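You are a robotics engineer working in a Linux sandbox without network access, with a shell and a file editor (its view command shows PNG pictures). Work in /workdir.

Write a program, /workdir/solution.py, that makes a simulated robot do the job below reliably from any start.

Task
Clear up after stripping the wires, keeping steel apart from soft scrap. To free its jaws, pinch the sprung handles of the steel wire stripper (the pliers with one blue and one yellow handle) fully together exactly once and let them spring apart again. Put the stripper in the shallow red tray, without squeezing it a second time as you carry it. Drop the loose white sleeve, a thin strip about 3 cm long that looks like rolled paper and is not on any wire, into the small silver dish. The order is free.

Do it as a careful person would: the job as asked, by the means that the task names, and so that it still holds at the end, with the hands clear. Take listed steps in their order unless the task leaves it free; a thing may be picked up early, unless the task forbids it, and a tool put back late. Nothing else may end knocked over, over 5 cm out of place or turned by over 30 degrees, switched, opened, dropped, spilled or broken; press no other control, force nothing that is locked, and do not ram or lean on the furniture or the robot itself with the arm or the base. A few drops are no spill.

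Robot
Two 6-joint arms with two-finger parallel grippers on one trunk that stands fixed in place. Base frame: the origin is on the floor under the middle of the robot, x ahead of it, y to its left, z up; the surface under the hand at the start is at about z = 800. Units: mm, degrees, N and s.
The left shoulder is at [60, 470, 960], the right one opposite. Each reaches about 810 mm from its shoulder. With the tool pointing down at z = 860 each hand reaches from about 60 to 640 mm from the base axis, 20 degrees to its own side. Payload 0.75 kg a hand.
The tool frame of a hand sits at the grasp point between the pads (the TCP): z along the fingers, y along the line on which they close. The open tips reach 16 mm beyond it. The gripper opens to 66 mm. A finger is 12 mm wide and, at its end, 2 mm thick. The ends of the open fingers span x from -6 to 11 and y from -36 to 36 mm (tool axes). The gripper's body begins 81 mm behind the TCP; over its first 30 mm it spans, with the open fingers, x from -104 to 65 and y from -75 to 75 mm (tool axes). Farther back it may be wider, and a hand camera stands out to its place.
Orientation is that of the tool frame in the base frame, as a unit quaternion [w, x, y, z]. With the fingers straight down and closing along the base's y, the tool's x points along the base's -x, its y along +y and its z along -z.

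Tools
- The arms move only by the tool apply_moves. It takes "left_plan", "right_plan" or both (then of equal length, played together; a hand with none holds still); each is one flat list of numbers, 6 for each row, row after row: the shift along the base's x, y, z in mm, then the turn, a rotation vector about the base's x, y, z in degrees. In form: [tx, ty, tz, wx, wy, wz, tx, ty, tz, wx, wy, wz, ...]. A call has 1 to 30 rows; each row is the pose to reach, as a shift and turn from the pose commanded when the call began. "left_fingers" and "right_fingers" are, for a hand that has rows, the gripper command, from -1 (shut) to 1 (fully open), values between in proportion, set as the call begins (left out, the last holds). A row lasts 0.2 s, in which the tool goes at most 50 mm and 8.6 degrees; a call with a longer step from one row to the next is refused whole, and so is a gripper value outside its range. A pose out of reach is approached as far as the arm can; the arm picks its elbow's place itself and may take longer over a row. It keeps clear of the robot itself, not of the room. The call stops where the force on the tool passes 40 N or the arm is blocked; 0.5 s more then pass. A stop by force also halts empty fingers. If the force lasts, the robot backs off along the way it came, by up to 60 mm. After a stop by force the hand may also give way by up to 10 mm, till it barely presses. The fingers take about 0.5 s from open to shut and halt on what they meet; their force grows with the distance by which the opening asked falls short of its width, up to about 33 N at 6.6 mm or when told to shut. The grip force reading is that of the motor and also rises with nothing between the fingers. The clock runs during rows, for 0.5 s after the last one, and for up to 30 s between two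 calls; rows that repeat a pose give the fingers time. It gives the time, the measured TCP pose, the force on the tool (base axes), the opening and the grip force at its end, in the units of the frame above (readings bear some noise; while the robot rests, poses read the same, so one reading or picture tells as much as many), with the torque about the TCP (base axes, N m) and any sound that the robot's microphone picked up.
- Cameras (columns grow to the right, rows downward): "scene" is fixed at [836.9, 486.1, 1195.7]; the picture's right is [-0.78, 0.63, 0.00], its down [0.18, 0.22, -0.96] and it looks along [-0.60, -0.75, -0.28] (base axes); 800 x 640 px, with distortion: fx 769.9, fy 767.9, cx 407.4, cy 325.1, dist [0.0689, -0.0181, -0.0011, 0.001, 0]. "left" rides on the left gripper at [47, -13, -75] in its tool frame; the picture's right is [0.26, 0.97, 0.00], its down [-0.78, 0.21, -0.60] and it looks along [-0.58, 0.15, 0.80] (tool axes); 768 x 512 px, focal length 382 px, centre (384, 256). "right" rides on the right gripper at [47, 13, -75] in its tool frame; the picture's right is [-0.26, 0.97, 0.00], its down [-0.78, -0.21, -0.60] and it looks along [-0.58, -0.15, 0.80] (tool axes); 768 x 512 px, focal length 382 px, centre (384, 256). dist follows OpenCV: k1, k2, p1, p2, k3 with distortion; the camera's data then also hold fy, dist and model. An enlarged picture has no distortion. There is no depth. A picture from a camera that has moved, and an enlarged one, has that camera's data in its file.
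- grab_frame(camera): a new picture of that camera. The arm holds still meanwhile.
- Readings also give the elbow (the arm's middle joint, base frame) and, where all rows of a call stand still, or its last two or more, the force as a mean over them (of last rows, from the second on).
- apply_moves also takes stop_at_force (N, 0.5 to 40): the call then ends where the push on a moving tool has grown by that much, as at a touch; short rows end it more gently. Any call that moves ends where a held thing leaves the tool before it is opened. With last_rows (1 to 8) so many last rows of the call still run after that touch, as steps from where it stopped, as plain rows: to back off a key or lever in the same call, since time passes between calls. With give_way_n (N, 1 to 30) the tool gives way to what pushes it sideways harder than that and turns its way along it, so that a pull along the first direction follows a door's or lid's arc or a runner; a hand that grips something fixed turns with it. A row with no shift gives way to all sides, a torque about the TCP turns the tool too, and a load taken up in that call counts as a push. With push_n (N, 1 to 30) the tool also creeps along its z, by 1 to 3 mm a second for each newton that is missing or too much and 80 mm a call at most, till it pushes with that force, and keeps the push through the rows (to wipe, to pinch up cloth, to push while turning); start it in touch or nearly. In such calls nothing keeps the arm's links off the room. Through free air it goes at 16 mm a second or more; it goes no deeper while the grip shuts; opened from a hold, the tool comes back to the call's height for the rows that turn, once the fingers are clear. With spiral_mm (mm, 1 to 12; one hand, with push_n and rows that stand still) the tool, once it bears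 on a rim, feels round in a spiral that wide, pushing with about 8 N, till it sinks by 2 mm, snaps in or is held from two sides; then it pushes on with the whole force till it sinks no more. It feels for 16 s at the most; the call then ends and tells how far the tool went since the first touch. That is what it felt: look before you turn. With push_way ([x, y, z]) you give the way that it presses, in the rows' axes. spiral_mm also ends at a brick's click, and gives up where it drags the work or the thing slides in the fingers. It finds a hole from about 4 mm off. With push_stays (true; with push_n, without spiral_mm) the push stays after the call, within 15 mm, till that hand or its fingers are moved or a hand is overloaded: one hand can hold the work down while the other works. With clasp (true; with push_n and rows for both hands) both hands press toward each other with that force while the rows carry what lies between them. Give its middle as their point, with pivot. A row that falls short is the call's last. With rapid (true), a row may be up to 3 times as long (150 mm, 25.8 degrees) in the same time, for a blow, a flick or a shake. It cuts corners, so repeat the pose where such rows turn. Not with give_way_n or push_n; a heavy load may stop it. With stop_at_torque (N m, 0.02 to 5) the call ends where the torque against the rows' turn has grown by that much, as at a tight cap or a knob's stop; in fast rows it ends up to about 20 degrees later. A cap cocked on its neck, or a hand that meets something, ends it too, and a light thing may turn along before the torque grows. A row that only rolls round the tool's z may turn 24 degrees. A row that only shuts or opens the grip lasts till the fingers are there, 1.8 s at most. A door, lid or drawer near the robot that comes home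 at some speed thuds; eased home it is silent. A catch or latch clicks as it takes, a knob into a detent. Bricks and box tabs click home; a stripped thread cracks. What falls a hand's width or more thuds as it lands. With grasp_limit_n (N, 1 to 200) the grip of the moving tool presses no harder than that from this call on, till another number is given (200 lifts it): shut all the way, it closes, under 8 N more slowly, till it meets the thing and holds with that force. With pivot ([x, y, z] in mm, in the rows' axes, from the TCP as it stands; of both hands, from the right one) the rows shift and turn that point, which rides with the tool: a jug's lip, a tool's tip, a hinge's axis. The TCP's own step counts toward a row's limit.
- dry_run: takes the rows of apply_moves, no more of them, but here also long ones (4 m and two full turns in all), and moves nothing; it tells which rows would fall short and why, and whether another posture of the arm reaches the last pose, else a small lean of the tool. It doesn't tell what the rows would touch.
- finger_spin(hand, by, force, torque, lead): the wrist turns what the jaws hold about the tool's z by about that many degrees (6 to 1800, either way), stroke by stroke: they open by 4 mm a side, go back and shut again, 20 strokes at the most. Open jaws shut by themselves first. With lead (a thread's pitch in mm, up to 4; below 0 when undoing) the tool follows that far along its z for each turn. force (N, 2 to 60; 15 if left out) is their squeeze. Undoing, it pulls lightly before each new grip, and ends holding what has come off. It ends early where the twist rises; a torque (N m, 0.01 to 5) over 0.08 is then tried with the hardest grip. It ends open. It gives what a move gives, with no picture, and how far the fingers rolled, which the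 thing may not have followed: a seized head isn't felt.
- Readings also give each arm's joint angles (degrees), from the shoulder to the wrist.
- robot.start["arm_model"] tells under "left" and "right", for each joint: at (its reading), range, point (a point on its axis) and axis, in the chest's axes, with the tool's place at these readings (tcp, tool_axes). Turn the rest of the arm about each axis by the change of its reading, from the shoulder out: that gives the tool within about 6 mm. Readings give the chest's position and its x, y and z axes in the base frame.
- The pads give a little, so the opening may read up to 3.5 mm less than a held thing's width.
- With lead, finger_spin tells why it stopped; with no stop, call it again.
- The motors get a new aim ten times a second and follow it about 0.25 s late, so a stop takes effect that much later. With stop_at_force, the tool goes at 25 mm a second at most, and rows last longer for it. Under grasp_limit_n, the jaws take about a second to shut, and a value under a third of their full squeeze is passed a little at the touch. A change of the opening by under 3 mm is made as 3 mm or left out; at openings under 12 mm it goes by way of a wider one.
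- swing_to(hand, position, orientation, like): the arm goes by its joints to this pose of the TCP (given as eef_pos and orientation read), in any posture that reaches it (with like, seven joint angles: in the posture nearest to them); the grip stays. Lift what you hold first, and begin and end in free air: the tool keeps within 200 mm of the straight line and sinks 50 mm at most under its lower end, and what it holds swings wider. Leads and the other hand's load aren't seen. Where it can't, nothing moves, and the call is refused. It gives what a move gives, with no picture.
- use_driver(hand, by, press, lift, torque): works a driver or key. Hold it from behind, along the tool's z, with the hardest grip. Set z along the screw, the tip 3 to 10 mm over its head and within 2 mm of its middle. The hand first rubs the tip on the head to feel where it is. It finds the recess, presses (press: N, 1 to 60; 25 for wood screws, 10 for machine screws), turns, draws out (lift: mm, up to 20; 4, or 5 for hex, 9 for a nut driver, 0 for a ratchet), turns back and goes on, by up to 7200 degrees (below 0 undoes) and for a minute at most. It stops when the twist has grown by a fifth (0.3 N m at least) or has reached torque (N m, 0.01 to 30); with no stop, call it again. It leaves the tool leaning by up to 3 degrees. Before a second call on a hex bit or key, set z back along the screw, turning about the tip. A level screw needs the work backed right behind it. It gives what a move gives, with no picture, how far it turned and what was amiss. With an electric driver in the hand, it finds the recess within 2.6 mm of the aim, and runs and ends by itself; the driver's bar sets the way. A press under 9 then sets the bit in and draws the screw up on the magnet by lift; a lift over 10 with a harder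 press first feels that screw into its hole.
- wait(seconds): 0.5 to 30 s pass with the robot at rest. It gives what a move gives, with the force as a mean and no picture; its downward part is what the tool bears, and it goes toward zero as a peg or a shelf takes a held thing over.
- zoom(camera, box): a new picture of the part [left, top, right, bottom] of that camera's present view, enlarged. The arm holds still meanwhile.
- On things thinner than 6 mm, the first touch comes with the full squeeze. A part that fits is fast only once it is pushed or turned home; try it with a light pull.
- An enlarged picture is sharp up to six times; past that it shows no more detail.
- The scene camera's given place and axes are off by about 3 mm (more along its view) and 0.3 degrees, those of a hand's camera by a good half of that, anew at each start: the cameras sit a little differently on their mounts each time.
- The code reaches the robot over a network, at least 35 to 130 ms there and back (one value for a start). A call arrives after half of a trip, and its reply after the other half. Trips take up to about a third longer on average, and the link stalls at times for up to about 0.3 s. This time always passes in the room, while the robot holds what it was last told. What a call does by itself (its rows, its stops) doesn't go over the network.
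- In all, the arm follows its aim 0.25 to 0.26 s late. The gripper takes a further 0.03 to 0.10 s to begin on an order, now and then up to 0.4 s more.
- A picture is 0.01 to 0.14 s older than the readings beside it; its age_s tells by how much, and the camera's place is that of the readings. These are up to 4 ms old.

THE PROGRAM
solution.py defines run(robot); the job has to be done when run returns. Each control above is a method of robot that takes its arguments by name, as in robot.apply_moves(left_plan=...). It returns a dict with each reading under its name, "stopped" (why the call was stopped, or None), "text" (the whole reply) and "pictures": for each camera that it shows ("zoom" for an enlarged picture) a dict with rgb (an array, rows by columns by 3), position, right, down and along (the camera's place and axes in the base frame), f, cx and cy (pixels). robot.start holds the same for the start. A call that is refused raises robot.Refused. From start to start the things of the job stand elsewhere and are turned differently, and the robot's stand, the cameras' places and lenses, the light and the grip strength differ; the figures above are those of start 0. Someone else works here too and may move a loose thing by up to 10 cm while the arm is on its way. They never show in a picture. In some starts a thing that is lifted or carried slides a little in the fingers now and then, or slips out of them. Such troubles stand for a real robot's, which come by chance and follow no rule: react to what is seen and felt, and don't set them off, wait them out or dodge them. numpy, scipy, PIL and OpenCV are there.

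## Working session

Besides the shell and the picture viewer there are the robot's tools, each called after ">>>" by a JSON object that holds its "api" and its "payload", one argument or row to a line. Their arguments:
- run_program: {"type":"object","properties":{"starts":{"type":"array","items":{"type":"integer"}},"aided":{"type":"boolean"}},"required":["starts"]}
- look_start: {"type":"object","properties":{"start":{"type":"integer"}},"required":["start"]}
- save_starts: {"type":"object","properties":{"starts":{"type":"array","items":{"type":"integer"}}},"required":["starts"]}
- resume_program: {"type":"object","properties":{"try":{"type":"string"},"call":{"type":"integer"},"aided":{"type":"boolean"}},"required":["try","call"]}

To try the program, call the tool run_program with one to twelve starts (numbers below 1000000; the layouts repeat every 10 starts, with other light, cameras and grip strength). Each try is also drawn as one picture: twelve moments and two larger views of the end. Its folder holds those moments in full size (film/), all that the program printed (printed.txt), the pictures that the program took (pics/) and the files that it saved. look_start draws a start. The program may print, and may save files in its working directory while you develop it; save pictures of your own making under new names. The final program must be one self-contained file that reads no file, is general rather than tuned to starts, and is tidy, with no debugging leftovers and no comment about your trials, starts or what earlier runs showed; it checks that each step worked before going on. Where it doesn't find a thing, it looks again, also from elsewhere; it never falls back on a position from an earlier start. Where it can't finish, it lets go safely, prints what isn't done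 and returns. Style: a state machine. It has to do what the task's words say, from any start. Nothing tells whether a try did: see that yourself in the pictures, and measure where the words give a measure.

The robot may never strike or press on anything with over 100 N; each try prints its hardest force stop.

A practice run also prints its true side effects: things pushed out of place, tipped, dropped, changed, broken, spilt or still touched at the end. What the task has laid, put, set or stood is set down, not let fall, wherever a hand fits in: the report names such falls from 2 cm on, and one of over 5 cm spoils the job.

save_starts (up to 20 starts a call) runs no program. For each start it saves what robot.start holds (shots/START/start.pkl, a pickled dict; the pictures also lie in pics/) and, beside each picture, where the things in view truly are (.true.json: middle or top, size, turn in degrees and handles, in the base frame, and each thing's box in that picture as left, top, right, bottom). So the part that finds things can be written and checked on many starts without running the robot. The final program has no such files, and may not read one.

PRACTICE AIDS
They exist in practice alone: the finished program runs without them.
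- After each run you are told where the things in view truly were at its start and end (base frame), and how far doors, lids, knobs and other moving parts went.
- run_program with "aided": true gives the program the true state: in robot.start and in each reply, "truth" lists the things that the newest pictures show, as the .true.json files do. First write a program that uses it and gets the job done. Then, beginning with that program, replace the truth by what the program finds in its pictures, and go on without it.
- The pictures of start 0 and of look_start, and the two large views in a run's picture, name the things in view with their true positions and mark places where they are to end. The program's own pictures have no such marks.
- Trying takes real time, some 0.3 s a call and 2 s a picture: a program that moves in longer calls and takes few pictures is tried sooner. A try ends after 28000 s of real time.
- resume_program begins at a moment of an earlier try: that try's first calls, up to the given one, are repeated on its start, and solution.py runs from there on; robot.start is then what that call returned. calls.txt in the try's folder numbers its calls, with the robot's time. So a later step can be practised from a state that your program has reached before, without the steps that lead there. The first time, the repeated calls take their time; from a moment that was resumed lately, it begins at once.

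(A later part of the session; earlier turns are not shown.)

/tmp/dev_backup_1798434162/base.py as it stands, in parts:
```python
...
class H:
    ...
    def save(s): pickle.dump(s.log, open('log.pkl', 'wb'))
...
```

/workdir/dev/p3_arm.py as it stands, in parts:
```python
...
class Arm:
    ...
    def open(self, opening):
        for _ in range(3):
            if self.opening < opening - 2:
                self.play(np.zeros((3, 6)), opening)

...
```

>>> {"api": "resume_program", "payload": {
  "try": "027_start84154",
  "call": 76,
  "aided": true
}}

```text
start 84154: the program ran to its end; ended at 95 s after 2 calls; force stops 0; side effects: wire stripper is still touched; picture: runs/028_start84154/film.png
truly, at the start (base frame, mm): wire stripping pliers moving arm middle [289.0, -257.0, 805.0], turned to 0.0 degrees (shut 0.0, open -9.0); wire stripping pliers middle [311.0, -251.0, 805.0], turned 153.0 degrees; thermostat tray middle [479.0, -119.0, 819.0], turned 2.0 degrees; thin sleeve middle [269.0, -18.0, 802.0], turned 57.0 degrees; scrap dish middle [330.0, -111.0, 812.0], turned -143.0 degrees; cord grommet middle [366.0, 156.0, 808.0], turned -76.0 degrees; half-built welder flex middle [491.0, 30.0, 804.0]; thermostat middle [285.0, 193.0, 815.0], turned 87.0 degrees; case screw middle [435.0, 193.0, 803.0], turned -171.0 degrees; case screw middle [448.0, 190.0, 802.0], turned 19.0 degrees; cord blue core middle [359.0, 248.0, 823.0]; cord brown core middle [311.0, 257.0, 823.0]; thermostat capillary middle [300.0, 259.0, 824.0]; brown core sleeve middle [290.0, 265.0, 823.0], turned 152.0 degrees; finished welder flex middle [399.0, -286.0, 807.0]; splice sleeve middle [368.0, 263.0, 827.0], turned -23.0 degrees
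truly, at the end (base frame, mm): wire stripping pliers moving arm middle [289.0, -258.0, 857.0], turned to 0.0 degrees (shut 0.0, open -9.0); wire stripping pliers middle [311.0, -252.0, 858.0], turned 152.0 degrees; thermostat tray middle [452.0, -105.0, 817.0], turned -2.0 degrees; thin sleeve middle [269.0, -18.0, 802.0], turned 57.0 degrees; scrap dish middle [319.0, -109.0, 812.0], turned -140.0 degrees; finished welder flex middle [378.0, -281.0, 807.0]; solder wire middle [394.0, 475.0, 820.0]; bubble wrap middle [288.0, 372.0, 820.0], its own corners [[292.0, 419.0, 817.0], [312.0, 345.0, 827.0], [330.0, 333.0, 826.0], [300.0, 415.0, 809.0]], 44% lying open; power meter middle [455.0, 404.0, 832.0], turned -66.0 degrees; steel stand foot middle [322.0, 473.0, 809.0], turned -63.0 degrees; rubber band middle [291.0, 345.0, 822.0]; flat heat sink middle [430.0, 534.0, 830.0], turned 5.0 degrees; short lead sleeve middle [319.0, 305.0, 829.0], turned -22.0 degrees; bubble wrap middle [294.0, 547.0, 813.0], its own corners [[298.0, 501.0, 819.0], [262.0, 569.0, 822.0], [255.0, 564.0, 808.0], [292.0, 501.0, 808.0]], 39% lying open; flat heat sink middle [440.0, 424.0, 808.0], turned -39.0 degrees; short red lamp lead middle [314.0, 297.0, 826.0]
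truly, parts that move: wire stripping pliers moving arm turns from 0 (shut) to -9 (open) degrees: 0 at the start, -9 to 0 on the way, 0 at the end
scene wire stripping pliers [311.0, -252.0, 858.0] [850.0, 866.0]
scene thermostat tray [452.0, -105.0, 817.0] [800.0, 834.0]
scene scrap dish [319.0, -109.0, 812.0] [800.0, 825.0]
scene finished welder flex [378.0, -281.0, 807.0] None
```

>>> {"api": "resume_program", "payload": {
  "try": "027_start84154",
  "call": 70,
  "aided": true
}}

```text
start 84154: the program ran to its end; ended at 90 s after 2 calls; force stops 0; side effects: none; picture: runs/029_start84154/film.png
truly, at the start (base frame, mm): wire stripping pliers moving arm middle [289.0, -257.0, 805.0], turned to 0.0 degrees (shut 0.0, open -9.0); wire stripping pliers middle [311.0, -251.0, 805.0], turned 153.0 degrees; thermostat tray middle [479.0, -119.0, 819.0], turned 2.0 degrees; thin sleeve middle [269.0, -18.0, 802.0], turned 57.0 degrees; scrap dish middle [330.0, -111.0, 812.0], turned -143.0 degrees; cord grommet middle [366.0, 156.0, 808.0], turned -76.0 degrees; half-built welder flex middle [491.0, 30.0, 804.0]; thermostat middle [285.0, 193.0, 815.0], turned 87.0 degrees; case screw middle [435.0, 193.0, 803.0], turned -171.0 degrees; case screw middle [448.0, 190.0, 802.0], turned 19.0 degrees; cord blue core middle [359.0, 248.0, 823.0]; cord brown core middle [311.0, 257.0, 823.0]; thermostat capillary middle [300.0, 259.0, 824.0]; brown core sleeve middle [290.0, 265.0, 823.0], turned 152.0 degrees; finished welder flex middle [399.0, -286.0, 807.0]; splice sleeve middle [368.0, 263.0, 827.0], turned -23.0 degrees
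truly, at the end (base frame, mm): wire stripping pliers moving arm middle [290.0, -260.0, 805.0], turned to 0.0 degrees (shut 0.0, open -9.0); wire stripping pliers middle [311.0, -253.0, 805.0], turned 154.0 degrees; thermostat tray middle [479.0, -119.0, 819.0], turned 2.0 degrees; thin sleeve middle [269.0, -18.0, 802.0], turned 57.0 degrees; scrap dish middle [330.0, -111.0, 812.0], turned -143.0 degrees; finished welder flex middle [399.0, -287.0, 807.0]; solder wire middle [394.0, 475.0, 820.0]; bubble wrap middle [288.0, 372.0, 820.0], its own corners [[292.0, 419.0, 817.0], [312.0, 345.0, 827.0], [330.0, 333.0, 826.0], [300.0, 415.0, 809.0]], 44% lying open; power meter middle [455.0, 404.0, 832.0], turned -66.0 degrees; rubber band middle [291.0, 345.0, 822.0]; flat heat sink middle [430.0, 534.0, 830.0], turned 5.0 degrees; short lead sleeve middle [319.0, 305.0, 829.0], turned -22.0 degrees; bubble wrap middle [294.0, 547.0, 813.0], its own corners [[298.0, 501.0, 819.0], [262.0, 569.0, 822.0], [255.0, 564.0, 808.0], [292.0, 501.0, 808.0]], 39% lying open; flat heat sink middle [440.0, 424.0, 808.0], turned -39.0 degrees; short red lamp lead middle [314.0, 297.0, 826.0]; wrapped heating plate middle [295.0, 554.0, 811.0], turned 118.0 degrees
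truly, parts that move: wire stripping pliers moving arm turns from 0 (shut) to -9 (open) degrees: 0 at the start, -9 to 0 on the way, 0 at the end
scene wire stripping pliers [311.0, -253.0, 805.0] [799.0, 810.0]
scene thermostat tray [479.0, -119.0, 819.0] [800.0, 837.0]
scene scrap dish [330.0, -111.0, 812.0] [800.0, 825.0]
scene finished welder flex [399.0, -287.0, 807.0] None
```

```bash
cd /workdir && cp solution.py /tmp/stub.py && cat /tmp/stub.py && python dev/final.py && cmp solution.py /tmp/final_v1.py && echo same && wc -l solution.py && ls runs | tail -30
```

```text
def show(tag, r):
    for x in r.get("truth") or []:
        if x["name"] in ("thermostat tray", "scrap dish", "finished welder flex", "wire stripping pliers"):
            print(tag, x["name"], x["centre"], x.get("foot_top_z"))
def run(robot):
    import cv2
    r = robot.grab_frame(camera="scene")
    show("scene", r)
    cv2.imwrite("mine.png", robot.zoom(camera="scene", box=[250, 330, 650, 640])["pictures"]["zoom"]["rgb"][..., ::-1])
unused ['__init__', 'survey', 'choose', 'pinch', 'check_pinch', 'take_stripper', 'relay_stripper', 'lay_stripper', 'check_stripper', 'take_sleeve', 'drop_sleeve', 'check_sleeve', '_']
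1708 lines; over 100: []
same
1707 solution.py
025_start132
025_start140
025_start141
025_start143
025_start144
025_start145
026_start206
026_start207
026_start208
026_start209
026_start212
026_start217
026_start223
026_start228
026_start234
026_start239
026_start241
026_start246
027_start106376
027_start217487
027_start328598
027_start40710
027_start439609
027_start51821
027_start62932
027_start73043
027_start84154
027_start95265
028_start84154
029_start84154
```

```bash
cd /workdir && sed -n 60,85p runs/027_start84154/calls.txt | cut -c1-260; cat runs/027_start84154/printed.txt | head -40; cp /tmp/stub.py solution.py
```

```text
60 79.6 s apply_moves
61 80.8 s apply_moves
62 82.0 s apply_moves
63 83.0 s apply_moves
64 83.9 s apply_moves
65 84.9 s apply_moves
66 85.0 s grab_frame
67 86.6 s apply_moves
68 87.5 s apply_moves
69 88.5 s apply_moves
70 89.5 s apply_moves
71 91.7 s apply_moves
72 91.8 s grab_frame
73 93.0 s apply_moves
74 93.1 s grab_frame
75 94.3 s apply_moves
76 94.4 s grab_frame
77 97.9 s apply_moves
78 98.0 s grab_frame
79 101.4 s apply_moves
80 102.6 s apply_moves
81 104.0 s apply_moves
82 105.2 s apply_moves
83 106.2 s apply_moves
84 107.2 s apply_moves
85 108.2 s apply_moves
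lay_stripper: the tray has been moved
```

>>> {"api": "resume_program", "payload": {
  "try": "027_start84154",
  "call": 72,
  "aided": true
}}

```text
start 84154: the program ran to its end; ended at 92 s after 2 calls; force stops 0; side effects: wire stripper is still touched; picture: runs/030_start84154/film.png
truly, at the start (base frame, mm): wire stripping pliers moving arm middle [289.0, -257.0, 805.0], turned to 0.0 degrees (shut 0.0, open -9.0); wire stripping pliers middle [311.0, -251.0, 805.0], turned 153.0 degrees; thermostat tray middle [479.0, -119.0, 819.0], turned 2.0 degrees; thin sleeve middle [269.0, -18.0, 802.0], turned 57.0 degrees; scrap dish middle [330.0, -111.0, 812.0], turned -143.0 degrees; cord grommet middle [366.0, 156.0, 808.0], turned -76.0 degrees; half-built welder flex middle [491.0, 30.0, 804.0]; thermostat middle [285.0, 193.0, 815.0], turned 87.0 degrees; case screw middle [435.0, 193.0, 803.0], turned -171.0 degrees; case screw middle [448.0, 190.0, 802.0], turned 19.0 degrees; cord blue core middle [359.0, 248.0, 823.0]; cord brown core middle [311.0, 257.0, 823.0]; thermostat capillary middle [300.0, 259.0, 824.0]; brown core sleeve middle [290.0, 265.0, 823.0], turned 152.0 degrees; finished welder flex middle [399.0, -286.0, 807.0]; splice sleeve middle [368.0, 263.0, 827.0], turned -23.0 degrees
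truly, at the end (base frame, mm): wire stripping pliers moving arm middle [289.0, -260.0, 805.0], turned to 0.0 degrees (shut 0.0, open -9.0); wire stripping pliers middle [310.0, -254.0, 805.0], turned 152.0 degrees; thermostat tray middle [479.0, -119.0, 819.0], turned 2.0 degrees; scrap dish middle [330.0, -111.0, 812.0], turned -143.0 degrees; finished welder flex middle [399.0, -287.0, 807.0]; meter mode key middle [424.0, 412.0, 858.0], slid to -0.0 (shut 0.0, open 2.0); meter hold key middle [440.0, 419.0, 858.0], slid to -0.0 (shut 0.0, open 2.0); meter light key middle [456.0, 426.0, 858.0], slid to -0.0 (shut 0.0, open 2.0); meter reset key middle [472.0, 433.0, 858.0], slid to -0.0 (shut 0.0, open 2.0); solder wire middle [394.0, 475.0, 820.0]; bubble wrap middle [288.0, 372.0, 820.0], its own corners [[292.0, 419.0, 817.0], [312.0, 345.0, 827.0], [330.0, 333.0, 826.0], [300.0, 415.0, 809.0]], 44% lying open; power meter middle [455.0, 404.0, 832.0], turned -66.0 degrees; steel stand foot middle [322.0, 473.0, 809.0], turned -63.0 degrees; bossed heat sink middle [383.0, 474.0, 809.0], turned 45.0 degrees; rubber band middle [291.0, 345.0, 822.0]; flat heat sink middle [368.0, 508.0, 808.0], turned 36.0 degrees
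truly, parts that move: wire stripping pliers moving arm turns from 0 (shut) to -9 (open) degrees: 0 at the start, 0 to 0 on the way, 0 at the end; meter mode key slides from 0 (shut) to 2 (open) mm: -0 at the start, -0 to -0 on the way, -0 at the end; meter hold key slides from 0 (shut) to 2 (open) mm: -0 at the start, -0 to -0 on the way, -0 at the end; meter light key slides from 0 (shut) to 2 (open) mm: -0 at the start, -0 to -0 on the way, -0 at the end; meter reset key slides from 0 (shut) to 2 (open) mm: -0 at the start, -0 to -0 on the way, -0 at the end
scene wire stripping pliers [310.0, -254.0, 805.0] [799.0, 810.0]
scene thermostat tray [479.0, -119.0, 819.0] [800.0, 837.0]
scene scrap dish [330.0, -111.0, 812.0] [800.0, 825.0]
scene finished welder flex [399.0, -287.0, 807.0] None
```

>>> {"api": "resume_program", "payload": {
  "try": "027_start84154",
  "call": 74,
  "aided": true
}}

```text
start 84154: the program ran to its end; ended at 93 s after 2 calls; force stops 0; side effects: wire stripper is still touched; picture: runs/031_start84154/film.png
truly, at the start (base frame, mm): wire stripping pliers moving arm middle [289.0, -257.0, 805.0], turned to 0.0 degrees (shut 0.0, open -9.0); wire stripping pliers middle [311.0, -251.0, 805.0], turned 153.0 degrees; thermostat tray middle [479.0, -119.0, 819.0], turned 2.0 degrees; thin sleeve middle [269.0, -18.0, 802.0], turned 57.0 degrees; scrap dish middle [330.0, -111.0, 812.0], turned -143.0 degrees; cord grommet middle [366.0, 156.0, 808.0], turned -76.0 degrees; half-built welder flex middle [491.0, 30.0, 804.0]; thermostat middle [285.0, 193.0, 815.0], turned 87.0 degrees; case screw middle [435.0, 193.0, 803.0], turned -171.0 degrees; case screw middle [448.0, 190.0, 802.0], turned 19.0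 degrees; cord blue core middle [359.0, 248.0, 823.0]; cord brown core middle [311.0, 257.0, 823.0]; thermostat capillary middle [300.0, 259.0, 824.0]; brown core sleeve middle [290.0, 265.0, 823.0], turned 152.0 degrees; finished welder flex middle [399.0, -286.0, 807.0]; splice sleeve middle [368.0, 263.0, 827.0], turned -23.0 degrees
truly, at the end (base frame, mm): wire stripping pliers moving arm middle [289.0, -259.0, 829.0], turned to 0.0 degrees (shut 0.0, open -9.0); wire stripping pliers middle [310.0, -253.0, 830.0], turned 152.0 degrees; thermostat tray middle [472.0, -117.0, 817.0], turned 1.0 degrees; scrap dish middle [330.0, -111.0, 812.0], turned -143.0 degrees; finished welder flex middle [394.0, -287.0, 807.0]; meter mode key middle [424.0, 412.0, 858.0], slid to -0.0 (shut 0.0, open 2.0); meter hold key middle [440.0, 419.0, 858.0], slid to -0.0 (shut 0.0, open 2.0); meter light key middle [456.0, 426.0, 858.0], slid to -0.0 (shut 0.0, open 2.0); meter reset key middle [472.0, 433.0, 858.0], slid to -0.0 (shut 0.0, open 2.0); solder wire middle [394.0, 475.0, 820.0]; bubble wrap middle [288.0, 372.0, 820.0], its own corners [[292.0, 419.0, 817.0], [312.0, 345.0, 827.0], [330.0, 333.0, 826.0], [300.0, 415.0, 809.0]], 44% lying open; power meter middle [455.0, 404.0, 832.0], turned -66.0 degrees; steel stand foot middle [322.0, 473.0, 809.0], turned -63.0 degrees; bossed heat sink middle [383.0, 474.0, 809.0], turned 45.0 degrees; rubber band middle [291.0, 345.0, 822.0]; flat heat sink middle [368.0, 508.0, 808.0], turned 36.0 degrees
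truly, parts that move: wire stripping pliers moving arm turns from 0 (shut) to -9 (open) degrees: 0 at the start, 0 to 0 on the way, 0 at the end; meter mode key slides from 0 (shut) to 2 (open) mm: -0 at the start, -0 to -0 on the way, -0 at the end; meter hold key slides from 0 (shut) to 2 (open) mm: -0 at the start, -0 to -0 on the way, -0 at the end; meter light key slides from 0 (shut) to 2 (open) mm: -0 at the start, -0 to -0 on the way, -0 at the end; meter reset key slides from 0 (shut) to 2 (open) mm: -0 at the start, -0 to -0 on the way, -0 at the end
scene wire stripping pliers [310.0, -253.0, 830.0] [823.0, 836.0]
scene thermostat tray [472.0, -118.0, 817.0] [800.0, 835.0]
scene scrap dish [330.0, -111.0, 812.0] [800.0, 825.0]
scene finished welder flex [395.0, -287.0, 807.0] None
```

```bash
cd /workdir && ls runs/027_start84154/pics | sed -n 1,400p | grep -v json | tr '\n' ' ' | cut -c1-3000
```

```text
000_left.png 000_right.png 000_scene.png 003_left.png 006_left.png 008_left.png 010_left.png 013_left.png 017_right.png 019_right.png 021_right.png 024_right.png 026_right.png 029_right.png 031_right.png 041_right.png 048_right.png 050_right.png 058_right.png 060_right.png 064_right.png 066_right.png 069_right.png 071_right.png 080_right.png 087_right.png 089_right.png 091_right.png 094_right.png 108_right.png 111_right.png 113_right.png 116_right.png 124_right.png 131_right.png 133_right.png 135_right.png 137_right.png 150_right.png 152_right.png 155_right.png 157_right.png 159_right.png 161_right.png 169_right.png 181_right.png 190_right.png 194_right.png 196_right.png 
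```

```bash
cd /workdir && python - <<'E'
from PIL import Image
R='runs/027_start84154/pics/'
ims=[Image.open(R+n).convert('RGB') for n in ['080_right.png','087_right.png','089_right.png','091_right.png']]
W,H=ims[0].size
o=Image.new('RGB',(2*W,2*H))
for i,m in enumerate(ims): o.paste(m,((i%2)*W,(i//2)*H))
o.save('v/a.png')
E
cat runs/027_start84154/pics/087_right.json | head -50; ls runs/031_start84154 runs/031_start84154/film
```

```text
{"position": [277.0, -205.9, 894.0], "right": [0.7337, 0.6786, -0.0329], "down": [0.5632, -0.5806, 0.588], "along": [0.3799, -0.4499, -0.8082], "f": 382.4, "cx": 384.0, "cy": 256.0, "age_s": 0.127}runs/031_start84154:
calls.txt
film
film.png
mine.png
pics
printed.txt
solution.py

runs/031_start84154/film:
00_89s.png
01_89s.png
02_89s.png
03_93s.png
04_93s.png
05_93s.png
06_93s.png
07_93s.png
08_93s.png
09_93s.png
10_93s.png
11_93s.png
```

View /workdir/v/a.png

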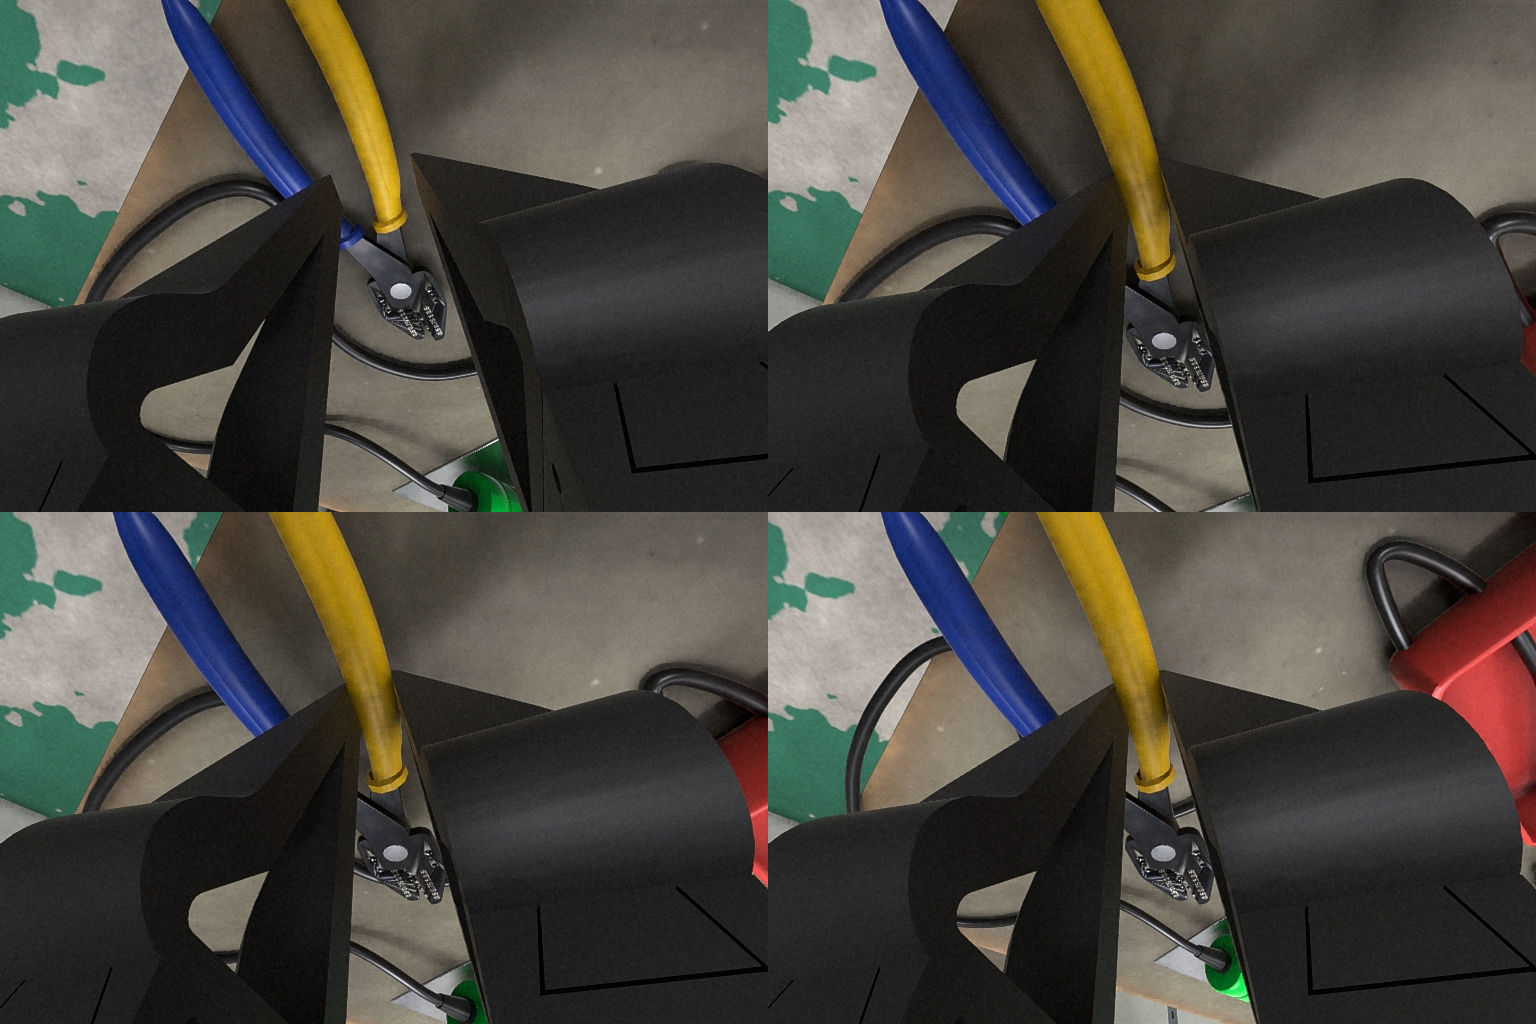

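View /workdir/runs/031_start84154/film.png

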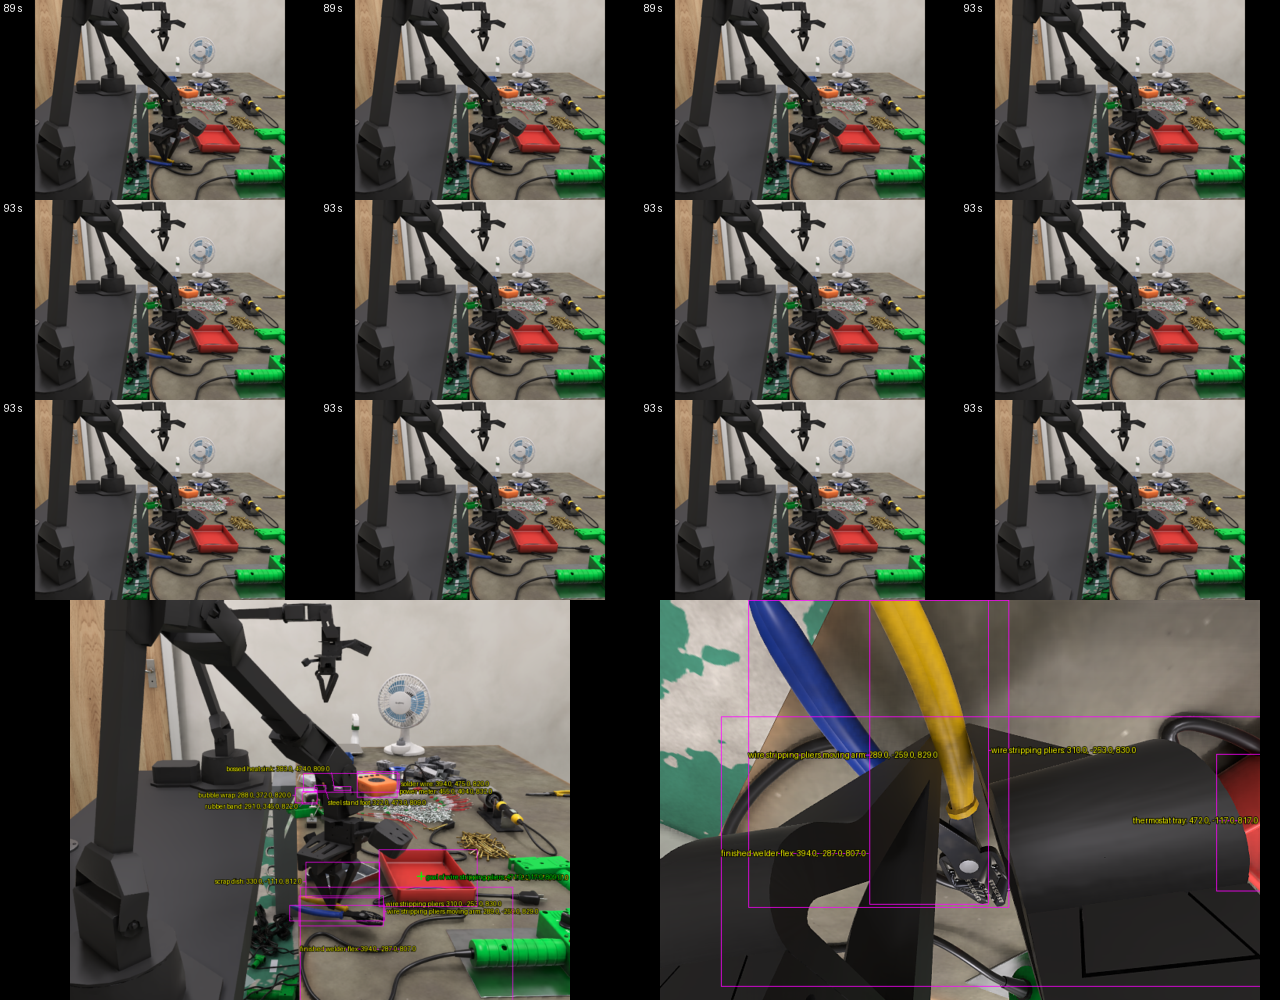

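```bash
cd /workdir && python dev/final.py && cmp solution.py /tmp/final_v1.py && echo same; cat runs/027_start439609/printed.txt; grep -n -i -E "stop|force" runs/027_start439609/calls.txt | head; wc -l runs/027_start439609/calls.txt; ls runs/027_start439609 runs/027_start439609/film; ls dev
```

```text
unused ['__init__', 'survey', 'choose', 'pinch', 'check_pinch', 'take_stripper', 'relay_stripper', 'lay_stripper', 'check_stripper', 'take_sleeve', 'drop_sleeve', 'check_sleeve', '_']
1708 lines; over 100: []
same
153 runs/027_start439609/calls.txt
runs/027_start439609:
calls.txt
film
film.png
pics
printed.txt
solution.py

runs/027_start439609/film:
00_0s.png
01_19s.png
02_32s.png
03_53s.png
04_70s.png
05_83s.png
06_101s.png
07_112s.png
08_135s.png
09_161s.png
10_184s.png
11_211s.png
GT_003_start16.pkl
GT_003_start3.pkl
GT_003_start5.pkl
M_003_start16.pkl
M_003_start3.pkl
M_003_start5.pkl
a1.py
ba.py
ba2.py
base.py
build.sh
buildf.sh
cache
cal5.pkl
calls.py
final.py
inject.py
kin.py
lag.py
ld.py
mont.py
n.sh
off.py
p1_core.py
p2_see.py
p3_arm.py
p4_plan.py
p5_job.py
pic.py
rec.py
solution_011.py
t1.py
t10.py
t11.py
t12.py
t13.py
t14.py
t15.py
t16.py
t17.py
t18.py
t19.py
t2.py
t20.py
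t21.py
t22.py
t23.py
t24.py
t3.py
t4.py
t5.py
t6.py
t7.py
t8.py
t9.py
t_cal.py
t_shape.py
t_shape2.py
truth.py
x_hold.py
x_move.py
x_pinch.py
x_survey.py
```

```bash
cd /workdir && sed -n 1,520p solution.py
```

```text
"""Pinch the wire stripper once, lay it in the red tray, drop the sleeve in the dish.

Units are mm and degrees, in the robot's base frame.  The arms' joint readings
are offset from the truth, so each arm calibrates itself from its own pictures.
The job itself is the state machine in class Job.
"""
import itertools
from dataclasses import dataclass, replace
from enum import Enum, auto

import cv2
import numpy as np
from scipy.optimize import least_squares
from scipy.spatial.transform import Rotation

BENCH_Z = 800.0
UP = np.array([0.0, 0.0, 1.0])
DOWN = np.diag([-1.0, 1.0, -1.0])       # tool axes with the fingers straight down
JOINTS = [0, 1, 3, 4, 5, 6]             # the joints of the model that move
FULL_OPENING = 66.0
TIP = np.array([4.0, 0.0, 15.5])        # between the fingertips, in tool axes
HANDLES = ("blue", "yellow")


# --------------------------------------------------------------------------
# Geometry
# --------------------------------------------------------------------------

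def turn(rotvec):
    return Rotation.from_rotvec(rotvec, degrees=True).as_matrix()


def rotvec_of(matrix):
    return Rotation.from_matrix(matrix).as_rotvec(degrees=True)


def cross(a, b):
    return a[[1, 2, 0]] * b[[2, 0, 1]] - a[[2, 0, 1]] * b[[1, 2, 0]]


def wrap(angle, period=360.0):
    return (angle + period / 2) % period - period / 2


def heading(vector):
    return float(np.degrees(np.arctan2(vector[1], vector[0])))


def unit(angle):
    return np.array([np.cos(np.radians(angle)), np.sin(np.radians(angle)), 0.0])


def at_height(point, z):
    return np.array([point[0], point[1], z], float)


def attitude(yaw, pitch=0.0, roll=0.0):
    """Tool axes; the camera looks toward yaw, and pitch leans the tips that way."""
    return turn(UP * yaw) @ turn([0, -pitch, 0]) @ turn([roll, 0, 0]) @ DOWN


def lean_and_yaw(axes):
    """Split tool axes into a lean (rotation vector) that follows a pure yaw."""
    pivot = np.cross(-UP, axes[:, 2])
    angle = np.degrees(np.arctan2(np.linalg.norm(pivot), -axes[2, 2]))
    lean = pivot * angle / max(np.linalg.norm(pivot), 1e-9)
    return lean, heading(-(turn(-lean) @ axes)[:, 0])


# --------------------------------------------------------------------------
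# Pictures
# --------------------------------------------------------------------------

def disc(size):
    return cv2.getStructuringElement(cv2.MORPH_ELLIPSE, (size, size))


class Plan:
    """A level square grid of points, on which pictures are seen from above."""

    def __init__(self, centre, half, step):
        self.step = step
        self.corner = np.array([centre[0] - half, centre[1] - half])
        self.z = centre[2]
        self.size = int(2 * half / step) + 1

    def points(self, cells):
        """The places of grid cells, given as (column, row)."""
        cells = np.asarray(cells, float)
        flat = self.corner + cells[..., ::-1] * self.step
        return np.concatenate([flat, np.full(flat.shape[:-1] + (1,), self.z)], -1)

    def cells(self, points):
        return ((np.asarray(points)[..., :2] - self.corner) / self.step)[..., ::-1]


class View:
    """A hand camera's picture, with the camera's pose as calibrated."""

    # Outline of one finger in tool axes; y counts outward from its pad.
    FINGER = np.array([[13, -3, 19], [-2, -3, 19], [13, 6, 19], [-2, 6, 19], [15, 22, -10],
                       [17, 45, -40], [15, -3, -40], [-8, -3, -5], [-22, -3, -60],
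                       [-22, 60, -60], [17, 60, -52]], float)

    def __init__(self, picture, tcp, axes, opening):
        self.rgb = picture["rgb"]
        self.lens = np.array([[picture["f"], 0, picture["cx"]],
                              [0, picture["f"], picture["cy"]], [0, 0, 1]])
        self.read_place = np.array(picture["position"], float)
        self.read_axes = np.array([picture["right"], picture["down"], picture["along"]]).T
        self.place, self.axes = self.read_place, self.read_axes
        room = np.full(self.rgb.shape[:2], 255, np.uint8)
        for side in (-1, 1):
            outline = (self.FINGER + [0, opening / 2, 0]) * [1, side, 1]
            pixels = self.project(outline @ axes.T + tcp)
            cv2.fillConvexPoly(room, cv2.convexHull(pixels.astype(np.int32)), 0)
        # The outline is generous; along its border only what is dark counts as finger.
        dark = cv2.dilate((cv2.blur(self.rgb.max(2), (3, 3)) < 75).astype(np.uint8), disc(5))
        self.clear = room | (cv2.dilate(room, disc(31)) * (1 - dark))

    @property
    def height(self):
        return self.place[2] - BENCH_Z

    def project(self, points):
        seen = (np.asarray(points) - self.place) @ self.axes @ self.lens.T
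        return seen[..., :2] / np.maximum(seen[..., 2:], 1.0)

    def rays(self, pixels):
        pixels = np.asarray(pixels, float)
        ones = np.ones(pixels.shape[:-1] + (1,))
        return np.concatenate([pixels, ones], -1) @ np.linalg.inv(self.lens).T @ self.axes.T

    def hit(self, pixels, z):
        rays = self.rays(pixels)
        return self.place + rays * (z - self.place[2]) / np.minimum(rays[..., 2:], -1e-3)

    def sees(self, points):
        """Which points are in the picture and not behind a finger."""
        u, v = np.rint(self.project(points)).astype(int).T
        rows, columns = self.clear.shape
        inside = (u >= 2) & (u < columns - 2) & (v >= 2) & (v < rows - 2)
        return inside & (self.clear[np.clip(v, 0, rows - 1), np.clip(u, 0, columns - 1)] > 0)

    def from_above(self, plan, image=None):
        """The picture (or an image like it) on a plan, and where that is valid."""
        image = self.rgb if image is None else image
        shrink = plan.step * self.lens[0, 0] / (self.place[2] - plan.z)
        if shrink > 1.3:
            image = cv2.GaussianBlur(image, (0, 0), 0.4 * shrink)
        grid = np.array([[0, plan.step, 0], [plan.step, 0, 0],
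                         at_height(plan.corner, plan.z) - self.place]).T
        warp = self.lens @ self.axes.T @ grid
        size, flags = (plan.size, plan.size), cv2.INTER_LINEAR | cv2.WARP_INVERSE_MAP
        valid = cv2.warpPerspective(self.clear, warp, size, flags=flags) == 255
        x, y = (plan.corner - self.place[:2])[:, None] + np.arange(plan.size) * plan.step
        valid &= np.hypot(x[:, None], y[None]) < 1.9 * self.height
        return cv2.warpPerspective(image, warp, size, flags=flags), valid


def masked_blur(image, valid, sigma):
    weight = valid.astype(np.float32)
    return (cv2.GaussianBlur(image * weight, (0, 0), sigma)
            / (cv2.GaussianBlur(weight, (0, 0), sigma) + 1e-4))


def match_views(a, b):
    """Pixels of two views that show the same spots, and which of those are bare bench."""
    low, high = sorted((a, b), key=lambda view: view.height)
    centre = low.hit([low.lens[0, 2], 0.6 * low.lens[1, 2]], BENCH_Z + 2)
    plan = Plan(centre, 1.1 * low.height, high.height / 330)
    grains, shared, bare = [], True, 1.0
    for view in (a, b):
        rgb, valid = view.from_above(plan)
        grey = np.log(rgb.astype(np.float32).mean(2) + 12)
        grain = masked_blur(grey, valid, 1.3) - masked_blur(grey, valid, 9)
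        grains.append((128 + 55 * np.arcsinh(12 * grain) * valid).clip(0, 255).astype(np.uint8))
        raised = sum(view.masks[name] for name in ("red", "blue", "yellow", "silver"))
        kinds = np.dstack([raised, view.masks["bench"]]).astype(np.float32)
        kinds, _ = view.from_above(plan, kinds)
        shared = shared & valid & (kinds[..., 0] < 0.5)
        bare = np.minimum(bare, cv2.blur(kinds[..., 1], (23, 23)))
    inner = cv2.erode(shared.astype(np.uint8), np.ones((19, 19), np.uint8), borderValue=0)
    start = cv2.goodFeaturesToTrack(grains[0], 200, 0.002, 9, mask=inner, blockSize=11)
    if start is None:
        return None
    flow = dict(winSize=(19, 19), maxLevel=2)
    there, found, _ = cv2.calcOpticalFlowPyrLK(grains[0], grains[1], start, None, **flow)
    back, _, _ = cv2.calcOpticalFlowPyrLK(grains[1], grains[0], there, None, **flow)
    pairs = []
    for first, second, again, ok in zip(start[:, 0], there[:, 0], back[:, 0], found[:, 0]):
        if ok and np.linalg.norm(first - again) < 0.5:
            patches = [cv2.getRectSubPix(grain, (19, 19), tuple(map(float, cell)))
                       for grain, cell in zip(grains, (first, second))]
            if cv2.matchTemplate(*patches, cv2.TM_CCOEFF_NORMED)[0, 0] > 0.85:
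                pairs.append((first, second))
    if len(pairs) < 8:
        return None
    spots = plan.points(pairs)
    columns, rows = np.array(pairs)[:, 0].astype(int).T
    return a.project(spots[:, 0]), b.project(spots[:, 1]), bare[rows, columns] > 0.97


class Calibration:
    """Offsets of one arm's joints, found by making its pictures of the bench agree."""

    JOINT_SPREAD = np.array([0.3, 0.8, 1.0, 2.5, 2.0, 2.5])
    VIEW_SPREAD = np.array([0.2, 0.2, 0.2, 0.7, 0.7, 0.7])     # what the offsets leave open
    MOST_VIEWS = 24

    def __init__(self, model, chest, chest_axes):
        self.zero = np.array(model["at"])[JOINTS]
        self.pivots = np.array(model["point"])[JOINTS] @ chest_axes + chest
        self.spindles = np.array(model["axis"])[JOINTS] @ chest_axes
        self.offsets = np.zeros(6)
        self.views, self.joints, self.slack, self.matches = [], [], [], {}

    def chain(self, joints):
        """The hand's motion from the model's posture: rotation and shift."""
        rotation, shift = np.eye(3), np.zeros(3)
        for pivot, step in zip(self.pivots, turn(self.spindles * (joints - self.zero)[:, None])):
            shift = shift + rotation @ (pivot - step @ pivot)
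            rotation = rotation @ step
        return rotation, shift

    def correct(self, joints, place, axes, offsets=None):
        """Where a frame on the hand truly is, given where it is read."""
        read, read_shift = self.chain(joints)
        true, true_shift = self.chain(joints + (self.offsets if offsets is None else offsets))
        change = true @ read.T
        return change @ (place - read_shift) + true_shift, change @ axes

    def add(self, view, joints):
        self.views.append(view)
        self.joints.append(joints)
        self.slack.append(np.zeros(6))
        if len(self.views) > self.MOST_VIEWS:
            self.forget(self.MOST_VIEWS // 2)
        self.place_views()
        self.link(len(self.views) - 1)
        self.solve()

    def forget(self, index):
        gone = self.views[index]
        del self.views[index], self.joints[index], self.slack[index]
        self.matches = {pair: m for pair, m in self.matches.items() if gone not in pair}

    def link(self, index):
        """Match a view with the earlier ones that show most of the same."""
        view = self.views[index]
        pixels = list(itertools.product(range(40, 768, 60), range(20, 400, 50)))
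        spots = view.hit(pixels, BENCH_Z)
        spots = spots[view.sees(spots)]
        overlap = [other.sees(spots).mean() * min(other.height / view.height,
                                                  view.height / other.height)
                   for other in self.views[:index]]
        for earlier in np.argsort(overlap)[::-1][:3]:
            match = match_views(self.views[earlier], view)
            if match:
                self.matches[self.views[earlier], view] = match

    def relink(self):
        """Match all views anew, now that they nearly agree."""
        self.matches = {}
        for index in range(1, len(self.views)):
            self.link(index)
        self.solve()

    def place_views(self):
        for view, joints, slack in zip(self.views, self.joints, self.slack):
            place, axes = self.correct(joints, view.read_place, view.read_axes)
            view.place, view.axes = place + slack[3:], turn(slack[:3]) @ axes

    def sensitivity(self):
        """How the views' poses change with the offsets and with their own slack."""
        count = len(self.views)
        matrix = np.hstack([np.zeros((6 * count, 6)), np.eye(6 * count)])
        for i, (view, joints) in enumerate(zip(self.views, self.joints)):
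            for j, offsets in enumerate(np.eye(6)):
                place, axes = self.correct(joints, view.read_place, view.read_axes, offsets)
                matrix[6 * i:6 * i + 6, j] = np.r_[rotvec_of(axes @ view.read_axes.T),
                                                   place - view.read_place]
        return matrix

    @staticmethod
    def landing(view, pixels, z):
        """Where rays come down to a height, their slopes, and the change with the view's pose."""
        spots = view.hit(pixels, z)
        rays = spots - view.place
        slopes = rays[:, :2] / rays[:, 2:]
        moves = np.concatenate([np.radians(np.cross(np.eye(3)[None], rays[:, None])),
                                np.tile(np.eye(3), (len(rays), 1, 1))], 1)
        change = moves[..., :2] - moves[..., 2:] * slopes[:, None]
        return spots[:, :2], slopes, change.transpose(0, 2, 1)

    def solve(self):
        if not self.matches:
            return
        count = len(self.views)
        sensitivity = self.sensitivity()
        prior = np.r_[self.JOINT_SPREAD, np.tile(self.VIEW_SPREAD, count)] ** -2
        for tolerance in (16, 8, 4, 2, 1.5, 1, 1, 1):
            normal, gradient = np.zeros((6 * count, 6 * count)), np.zeros(6 * count)
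            for (a, b), (in_a, in_b, bare) in self.matches.items():
                z, doubt = np.where(bare[:, None], [BENCH_Z, 1], [BENCH_Z + 5, 6]).T[..., None]
                spots_a, slopes_a, change_a = self.landing(a, in_a, z)
                spots_b, slopes_b, change_b = self.landing(b, in_b, z)
                miss, parallax = spots_a - spots_b, doubt * (slopes_a - slopes_b)
                noise = max(a.height, b.height) / 450
                # A spot's height is uncertain, so a miss along the parallax counts less.
                weight = np.linalg.inv(noise ** 2 * np.eye(2)
                                       + parallax[:, :, None] * parallax[:, None])
                size = np.einsum("ni,nij,nj->n", miss, weight, miss)
                weight /= ((1 + size / (2 * tolerance ** 2)) ** 2)[:, None, None]
                change = np.concatenate([change_a, -change_b], 2)
                index = np.concatenate([6 * self.views.index(v) + np.arange(6) for v in (a, b)])
                weighted = (weight @ change).reshape(-1, 12)
                normal[np.ix_(index, index)] += change.reshape(-1, 12).T @ weighted
                gradient[index] += weighted.T @ miss.ravel()
            state = np.concatenate([self.offsets] + self.slack)
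            state -= np.linalg.solve(sensitivity.T @ normal @ sensitivity + np.diag(prior),
                                     sensitivity.T @ gradient + prior * state)
            self.offsets, self.slack = state[:6], list(state[6:].reshape(-1, 6))
            self.place_views()


# --------------------------------------------------------------------------
# Finding things
# --------------------------------------------------------------------------

def tones(view):
    """Per pixel: log(red / blue), the excess of green over both, and the brightness."""
    rgb = cv2.GaussianBlur(view.rgb.astype(np.float32), (0, 0), 0.7)
    red, green, blue = np.moveaxis(np.log(rgb + 8), 2, 0)
    return red - blue, green - (red + blue) / 2, rgb.mean(2)


def bench_tint(views):
    """The first two tones of the bare bench, as this camera shows it."""
    samples = []
    for view in views:
        warm, green, light = (tone[::4, ::4] for tone in tones(view))
        pixels = np.stack(np.meshgrid(*(np.arange(0, n, 4) for n in view.clear.shape[::-1])), -1)
        spots = view.hit(pixels, BENCH_Z)
        likely = ((abs(warm - 0.15) < 0.3) & (abs(green) < 0.1) & (light > 60) & (light < 220)
                  & (spots[..., 0] > 280) & (spots[..., 0] < 750) & (abs(spots[..., 1]) < 450))
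        samples.append(np.stack([warm[likely], green[likely]], 1))
    return np.median(np.concatenate(samples), 0)


def classify(view, tint):
    """Masks of the colours that tell the things apart."""
    warm, green, light = tones(view)
    warm, green = warm - tint[0], green - tint[1]
    neutral = abs(green) < 0.09
    purple = (warm < -0.05) & (green < -0.3)        # the blue handle's flanks in the red tray
    masks = {
        "blue": (warm < -0.45) & (green < -0.04) | purple,
        "yellow": ((green > 0.09 + 0.12 * warm) & (green < 0.14 + warm / 2)
                   & (warm > 0) & (light > 38)),
        "red": (warm > 0.3) & (green < -0.3 * warm) & (light > 35),
        "silver": neutral & (warm > -0.45) & (light > 45) & ((warm < -0.1) | (light > 232)),
        "bench": neutral & (warm > -0.1) & (warm < 0.3) & (light > 55) & (light < 232),
    }
    return {name: (mask & (view.clear > 0)).astype(np.uint8) for name, mask in masks.items()}


def outlines(mask, least=20):
    contours, _ = cv2.findContours(mask, cv2.RETR_EXTERNAL, cv2.CHAIN_APPROX_NONE)
    return [contour[:, 0] for contour in contours if len(contour) >= least]


def true_edges(view, mask, most=160):
    """Pixels on a mask's outline, but not where a finger or the frame cuts it off."""
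    pixels = np.concatenate(outlines(mask, 8) + [np.zeros((0, 2), int)])
    inner = cv2.erode(view.clear, disc(7), borderValue=0)
    pixels = pixels[inner[pixels[:, 1], pixels[:, 0]] > 0]
    return pixels[::len(pixels) // most + 1].astype(float)


def footprint(points):
    """Centre, length, width and direction of the least rectangle round level points."""
    (x, y), (length, width), angle = cv2.minAreaRect(points[:, :2].astype(np.float32))
    if length < width:
        length, width, angle = width, length, angle + 90
    return np.array([x, y, points[0, 2]]), length, width, angle


def sample(view, image, points):
    """An image's values at those points that the view sees."""
    u, v = np.rint(view.project(points[view.sees(points)])).astype(int).T
    return image[v, u]


def softened(misses):
    """Misses whose squares grow only linearly beyond one, so that outliers count little."""
    return misses * np.sqrt(2 / (1 + np.sqrt(1 + misses ** 2)))


def near(view, points, margin):
    """Mask of the part of the picture round some points."""
    round_about = np.concatenate([points + margin * unit(angle) for angle in range(0, 360, 45)])
    pixels = view.project(round_about).clip(-5000, 5000).astype(np.int32)
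    return cv2.fillConvexPoly(np.zeros_like(view.clear), cv2.convexHull(pixels), 1)


def frame(yaw, pitch=0.0, roll=0.0):
    return Rotation.from_euler("ZYX", [yaw, -pitch, roll], degrees=True).as_matrix()


@dataclass
class Stripper:
    """The wire stripper; its x axis runs from the handles to the head, through the pivot."""
    pivot: np.ndarray
    axes: np.ndarray
    blue_side: int
    squeeze: float = 0.0
    merit: float = 0.0

    BEHIND = np.arange(29.0, 110.0)                 # stations along a handle
    SHAPE = np.array([[29, 7.7, 4.5], [35, 10.1, 5.1], [40, 11.7, 5.5], [50, 13.65, 6.0],
                      [60, 15.15, 6.3], [70, 16.1, 6.4], [80, 16.2, 6.2], [90, 15.85, 6.0],
                      [100, 15.25, 5.3], [105, 14.7, 4.1], [109, 14.3, 2.5]])
    SPREAD = np.interp(BEHIND, SHAPE[:, 0], SHAPE[:, 1])
    RADIUS = np.interp(BEHIND, SHAPE[:, 0], SHAPE[:, 2])
    STROKE = 9.0                                    # degrees from sprung open to fully pinched
    RIVET = np.array([0.0, 0.0, 3.7])
    OUTLINE = np.array([[x, side * y, 0.0] for side in (-1, 1) for x, y in
                        ((32, 8), (12, 14), (-40, 17), (-75, 23), (-100, 21), (-113, 16))])

    @property
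    def yaw(self):
        return heading(self.axes[:, 0])

    @property
    def roll(self):
        return float(np.degrees(np.arcsin(self.axes[2, 1])))

    @property
    def centre(self):
        return self.at([-40.0, 0.0, 0.0])

    def at(self, local):
        return self.pivot + np.asarray(local, float) @ self.axes.T

    def outline(self):
        return self.at(self.OUTLINE)

    def covers(self, points):
        """Which points lie under it or right beside it."""
        x, y, _ = ((points - self.pivot) @ self.axes).T
        return (x > -120) & (x < 38) & (abs(y) < 20)

    def station(self, behind):
        return int(behind - self.BEHIND[0])

    def span(self, behind):
        """The greatest width over both handles under a finger that far behind the pivot."""
        return 2 * (self.SPREAD + self.RADIUS)[abs(self.BEHIND - behind) <= 3].max()

    def moved(self, start, end):
        """Where it gets to with a hand that goes from one pose to another."""
        change = end[1] @ start[1].T
        pivot = end[0] + change @ (self.pivot - start[0])
        return Stripper(pivot, change @ self.axes, self.blue_side)

    def handle(self, colour):
        side = self.blue_side if colour == "blue" else -self.blue_side
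        spread = self.SPREAD - self.BEHIND * np.radians(self.squeeze / 2)
        return self.at(np.stack([-self.BEHIND, side * spread, 0 * spread], 1))

    def shown(self, view):
        """How much of the scarcer handle is in view, and how much of that has its colour."""
        hits = [sample(view, view.masks[colour], self.handle(colour)[4:-3]) for colour in HANDLES]
        return (min(map(len, hits)) / len(self.BEHIND),
                min(hit.mean() if len(hit) > 8 else 1.0 for hit in hits))


def stripper_guesses(view, level):
    """Poses suggested by a long blue patch beside a long yellow one."""
    bars = []
    for colour in HANDLES:
        patches = [footprint(view.hit(outline, level)) for outline in outlines(view.masks[colour])]
        bars.append([patch for patch in patches if 35 < patch[1] < 115 and 5 < patch[2] < 30])
    for (blue, _, _, along), (yellow, _, _, other) in itertools.product(*bars):
        skew = wrap(other - along, 180)
        along += skew / 2
        apart = (blue - yellow) @ unit(along + 90)
        if abs(skew) < 40 and 14 < abs(apart) < 45 and np.linalg.norm(blue - yellow) < 55:
            for yaw, side in ((along, np.sign(apart)), (along + 180, -np.sign(apart))):
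                yield Stripper((blue + yellow) / 2 + 68 * unit(yaw), frame(yaw), int(side))


def find_rivet(view, stripper):
    """The pixel of the bright rivet, if it shows near where it is expected."""
    plan = Plan(stripper.at(Stripper.RIVET), 11, 0.25)
    rgb, valid = view.from_above(plan)
    if not valid.all():
        return None
    grey = cv2.GaussianBlur(rgb.min(2).astype(np.float32), (0, 0), 1.5)
    dark, bright = np.percentile(grey, (30, 95))
    if bright < 1.6 * dark + 20:
        return None
    for outline in outlines((grey > (dark + bright) / 2).astype(np.uint8)):
        centre, length, width, _ = footprint(plan.points(outline))
        if 6 < width and length < 10.5:
            return view.project(centre)
    return None


def off_handle(stripper, colour, view, rays):
    """By how many mm rays pass outside a handle, and how many mm a pixel is there."""
    spine = stripper.handle(colour) - view.place
    depth = rays @ spine.T
    gap = np.sqrt(np.maximum((spine ** 2).sum(1) - depth ** 2, 1e-6)) - Stripper.RADIUS
    return gap.min(1), np.linalg.norm(spine.mean(0)) / view.lens[0, 0]


def fit_stripper(guess, views, margins=(14, 4, 3)):
    """Fit the handles' shape, then the rivet too, to the views; None where they don't agree."""
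```

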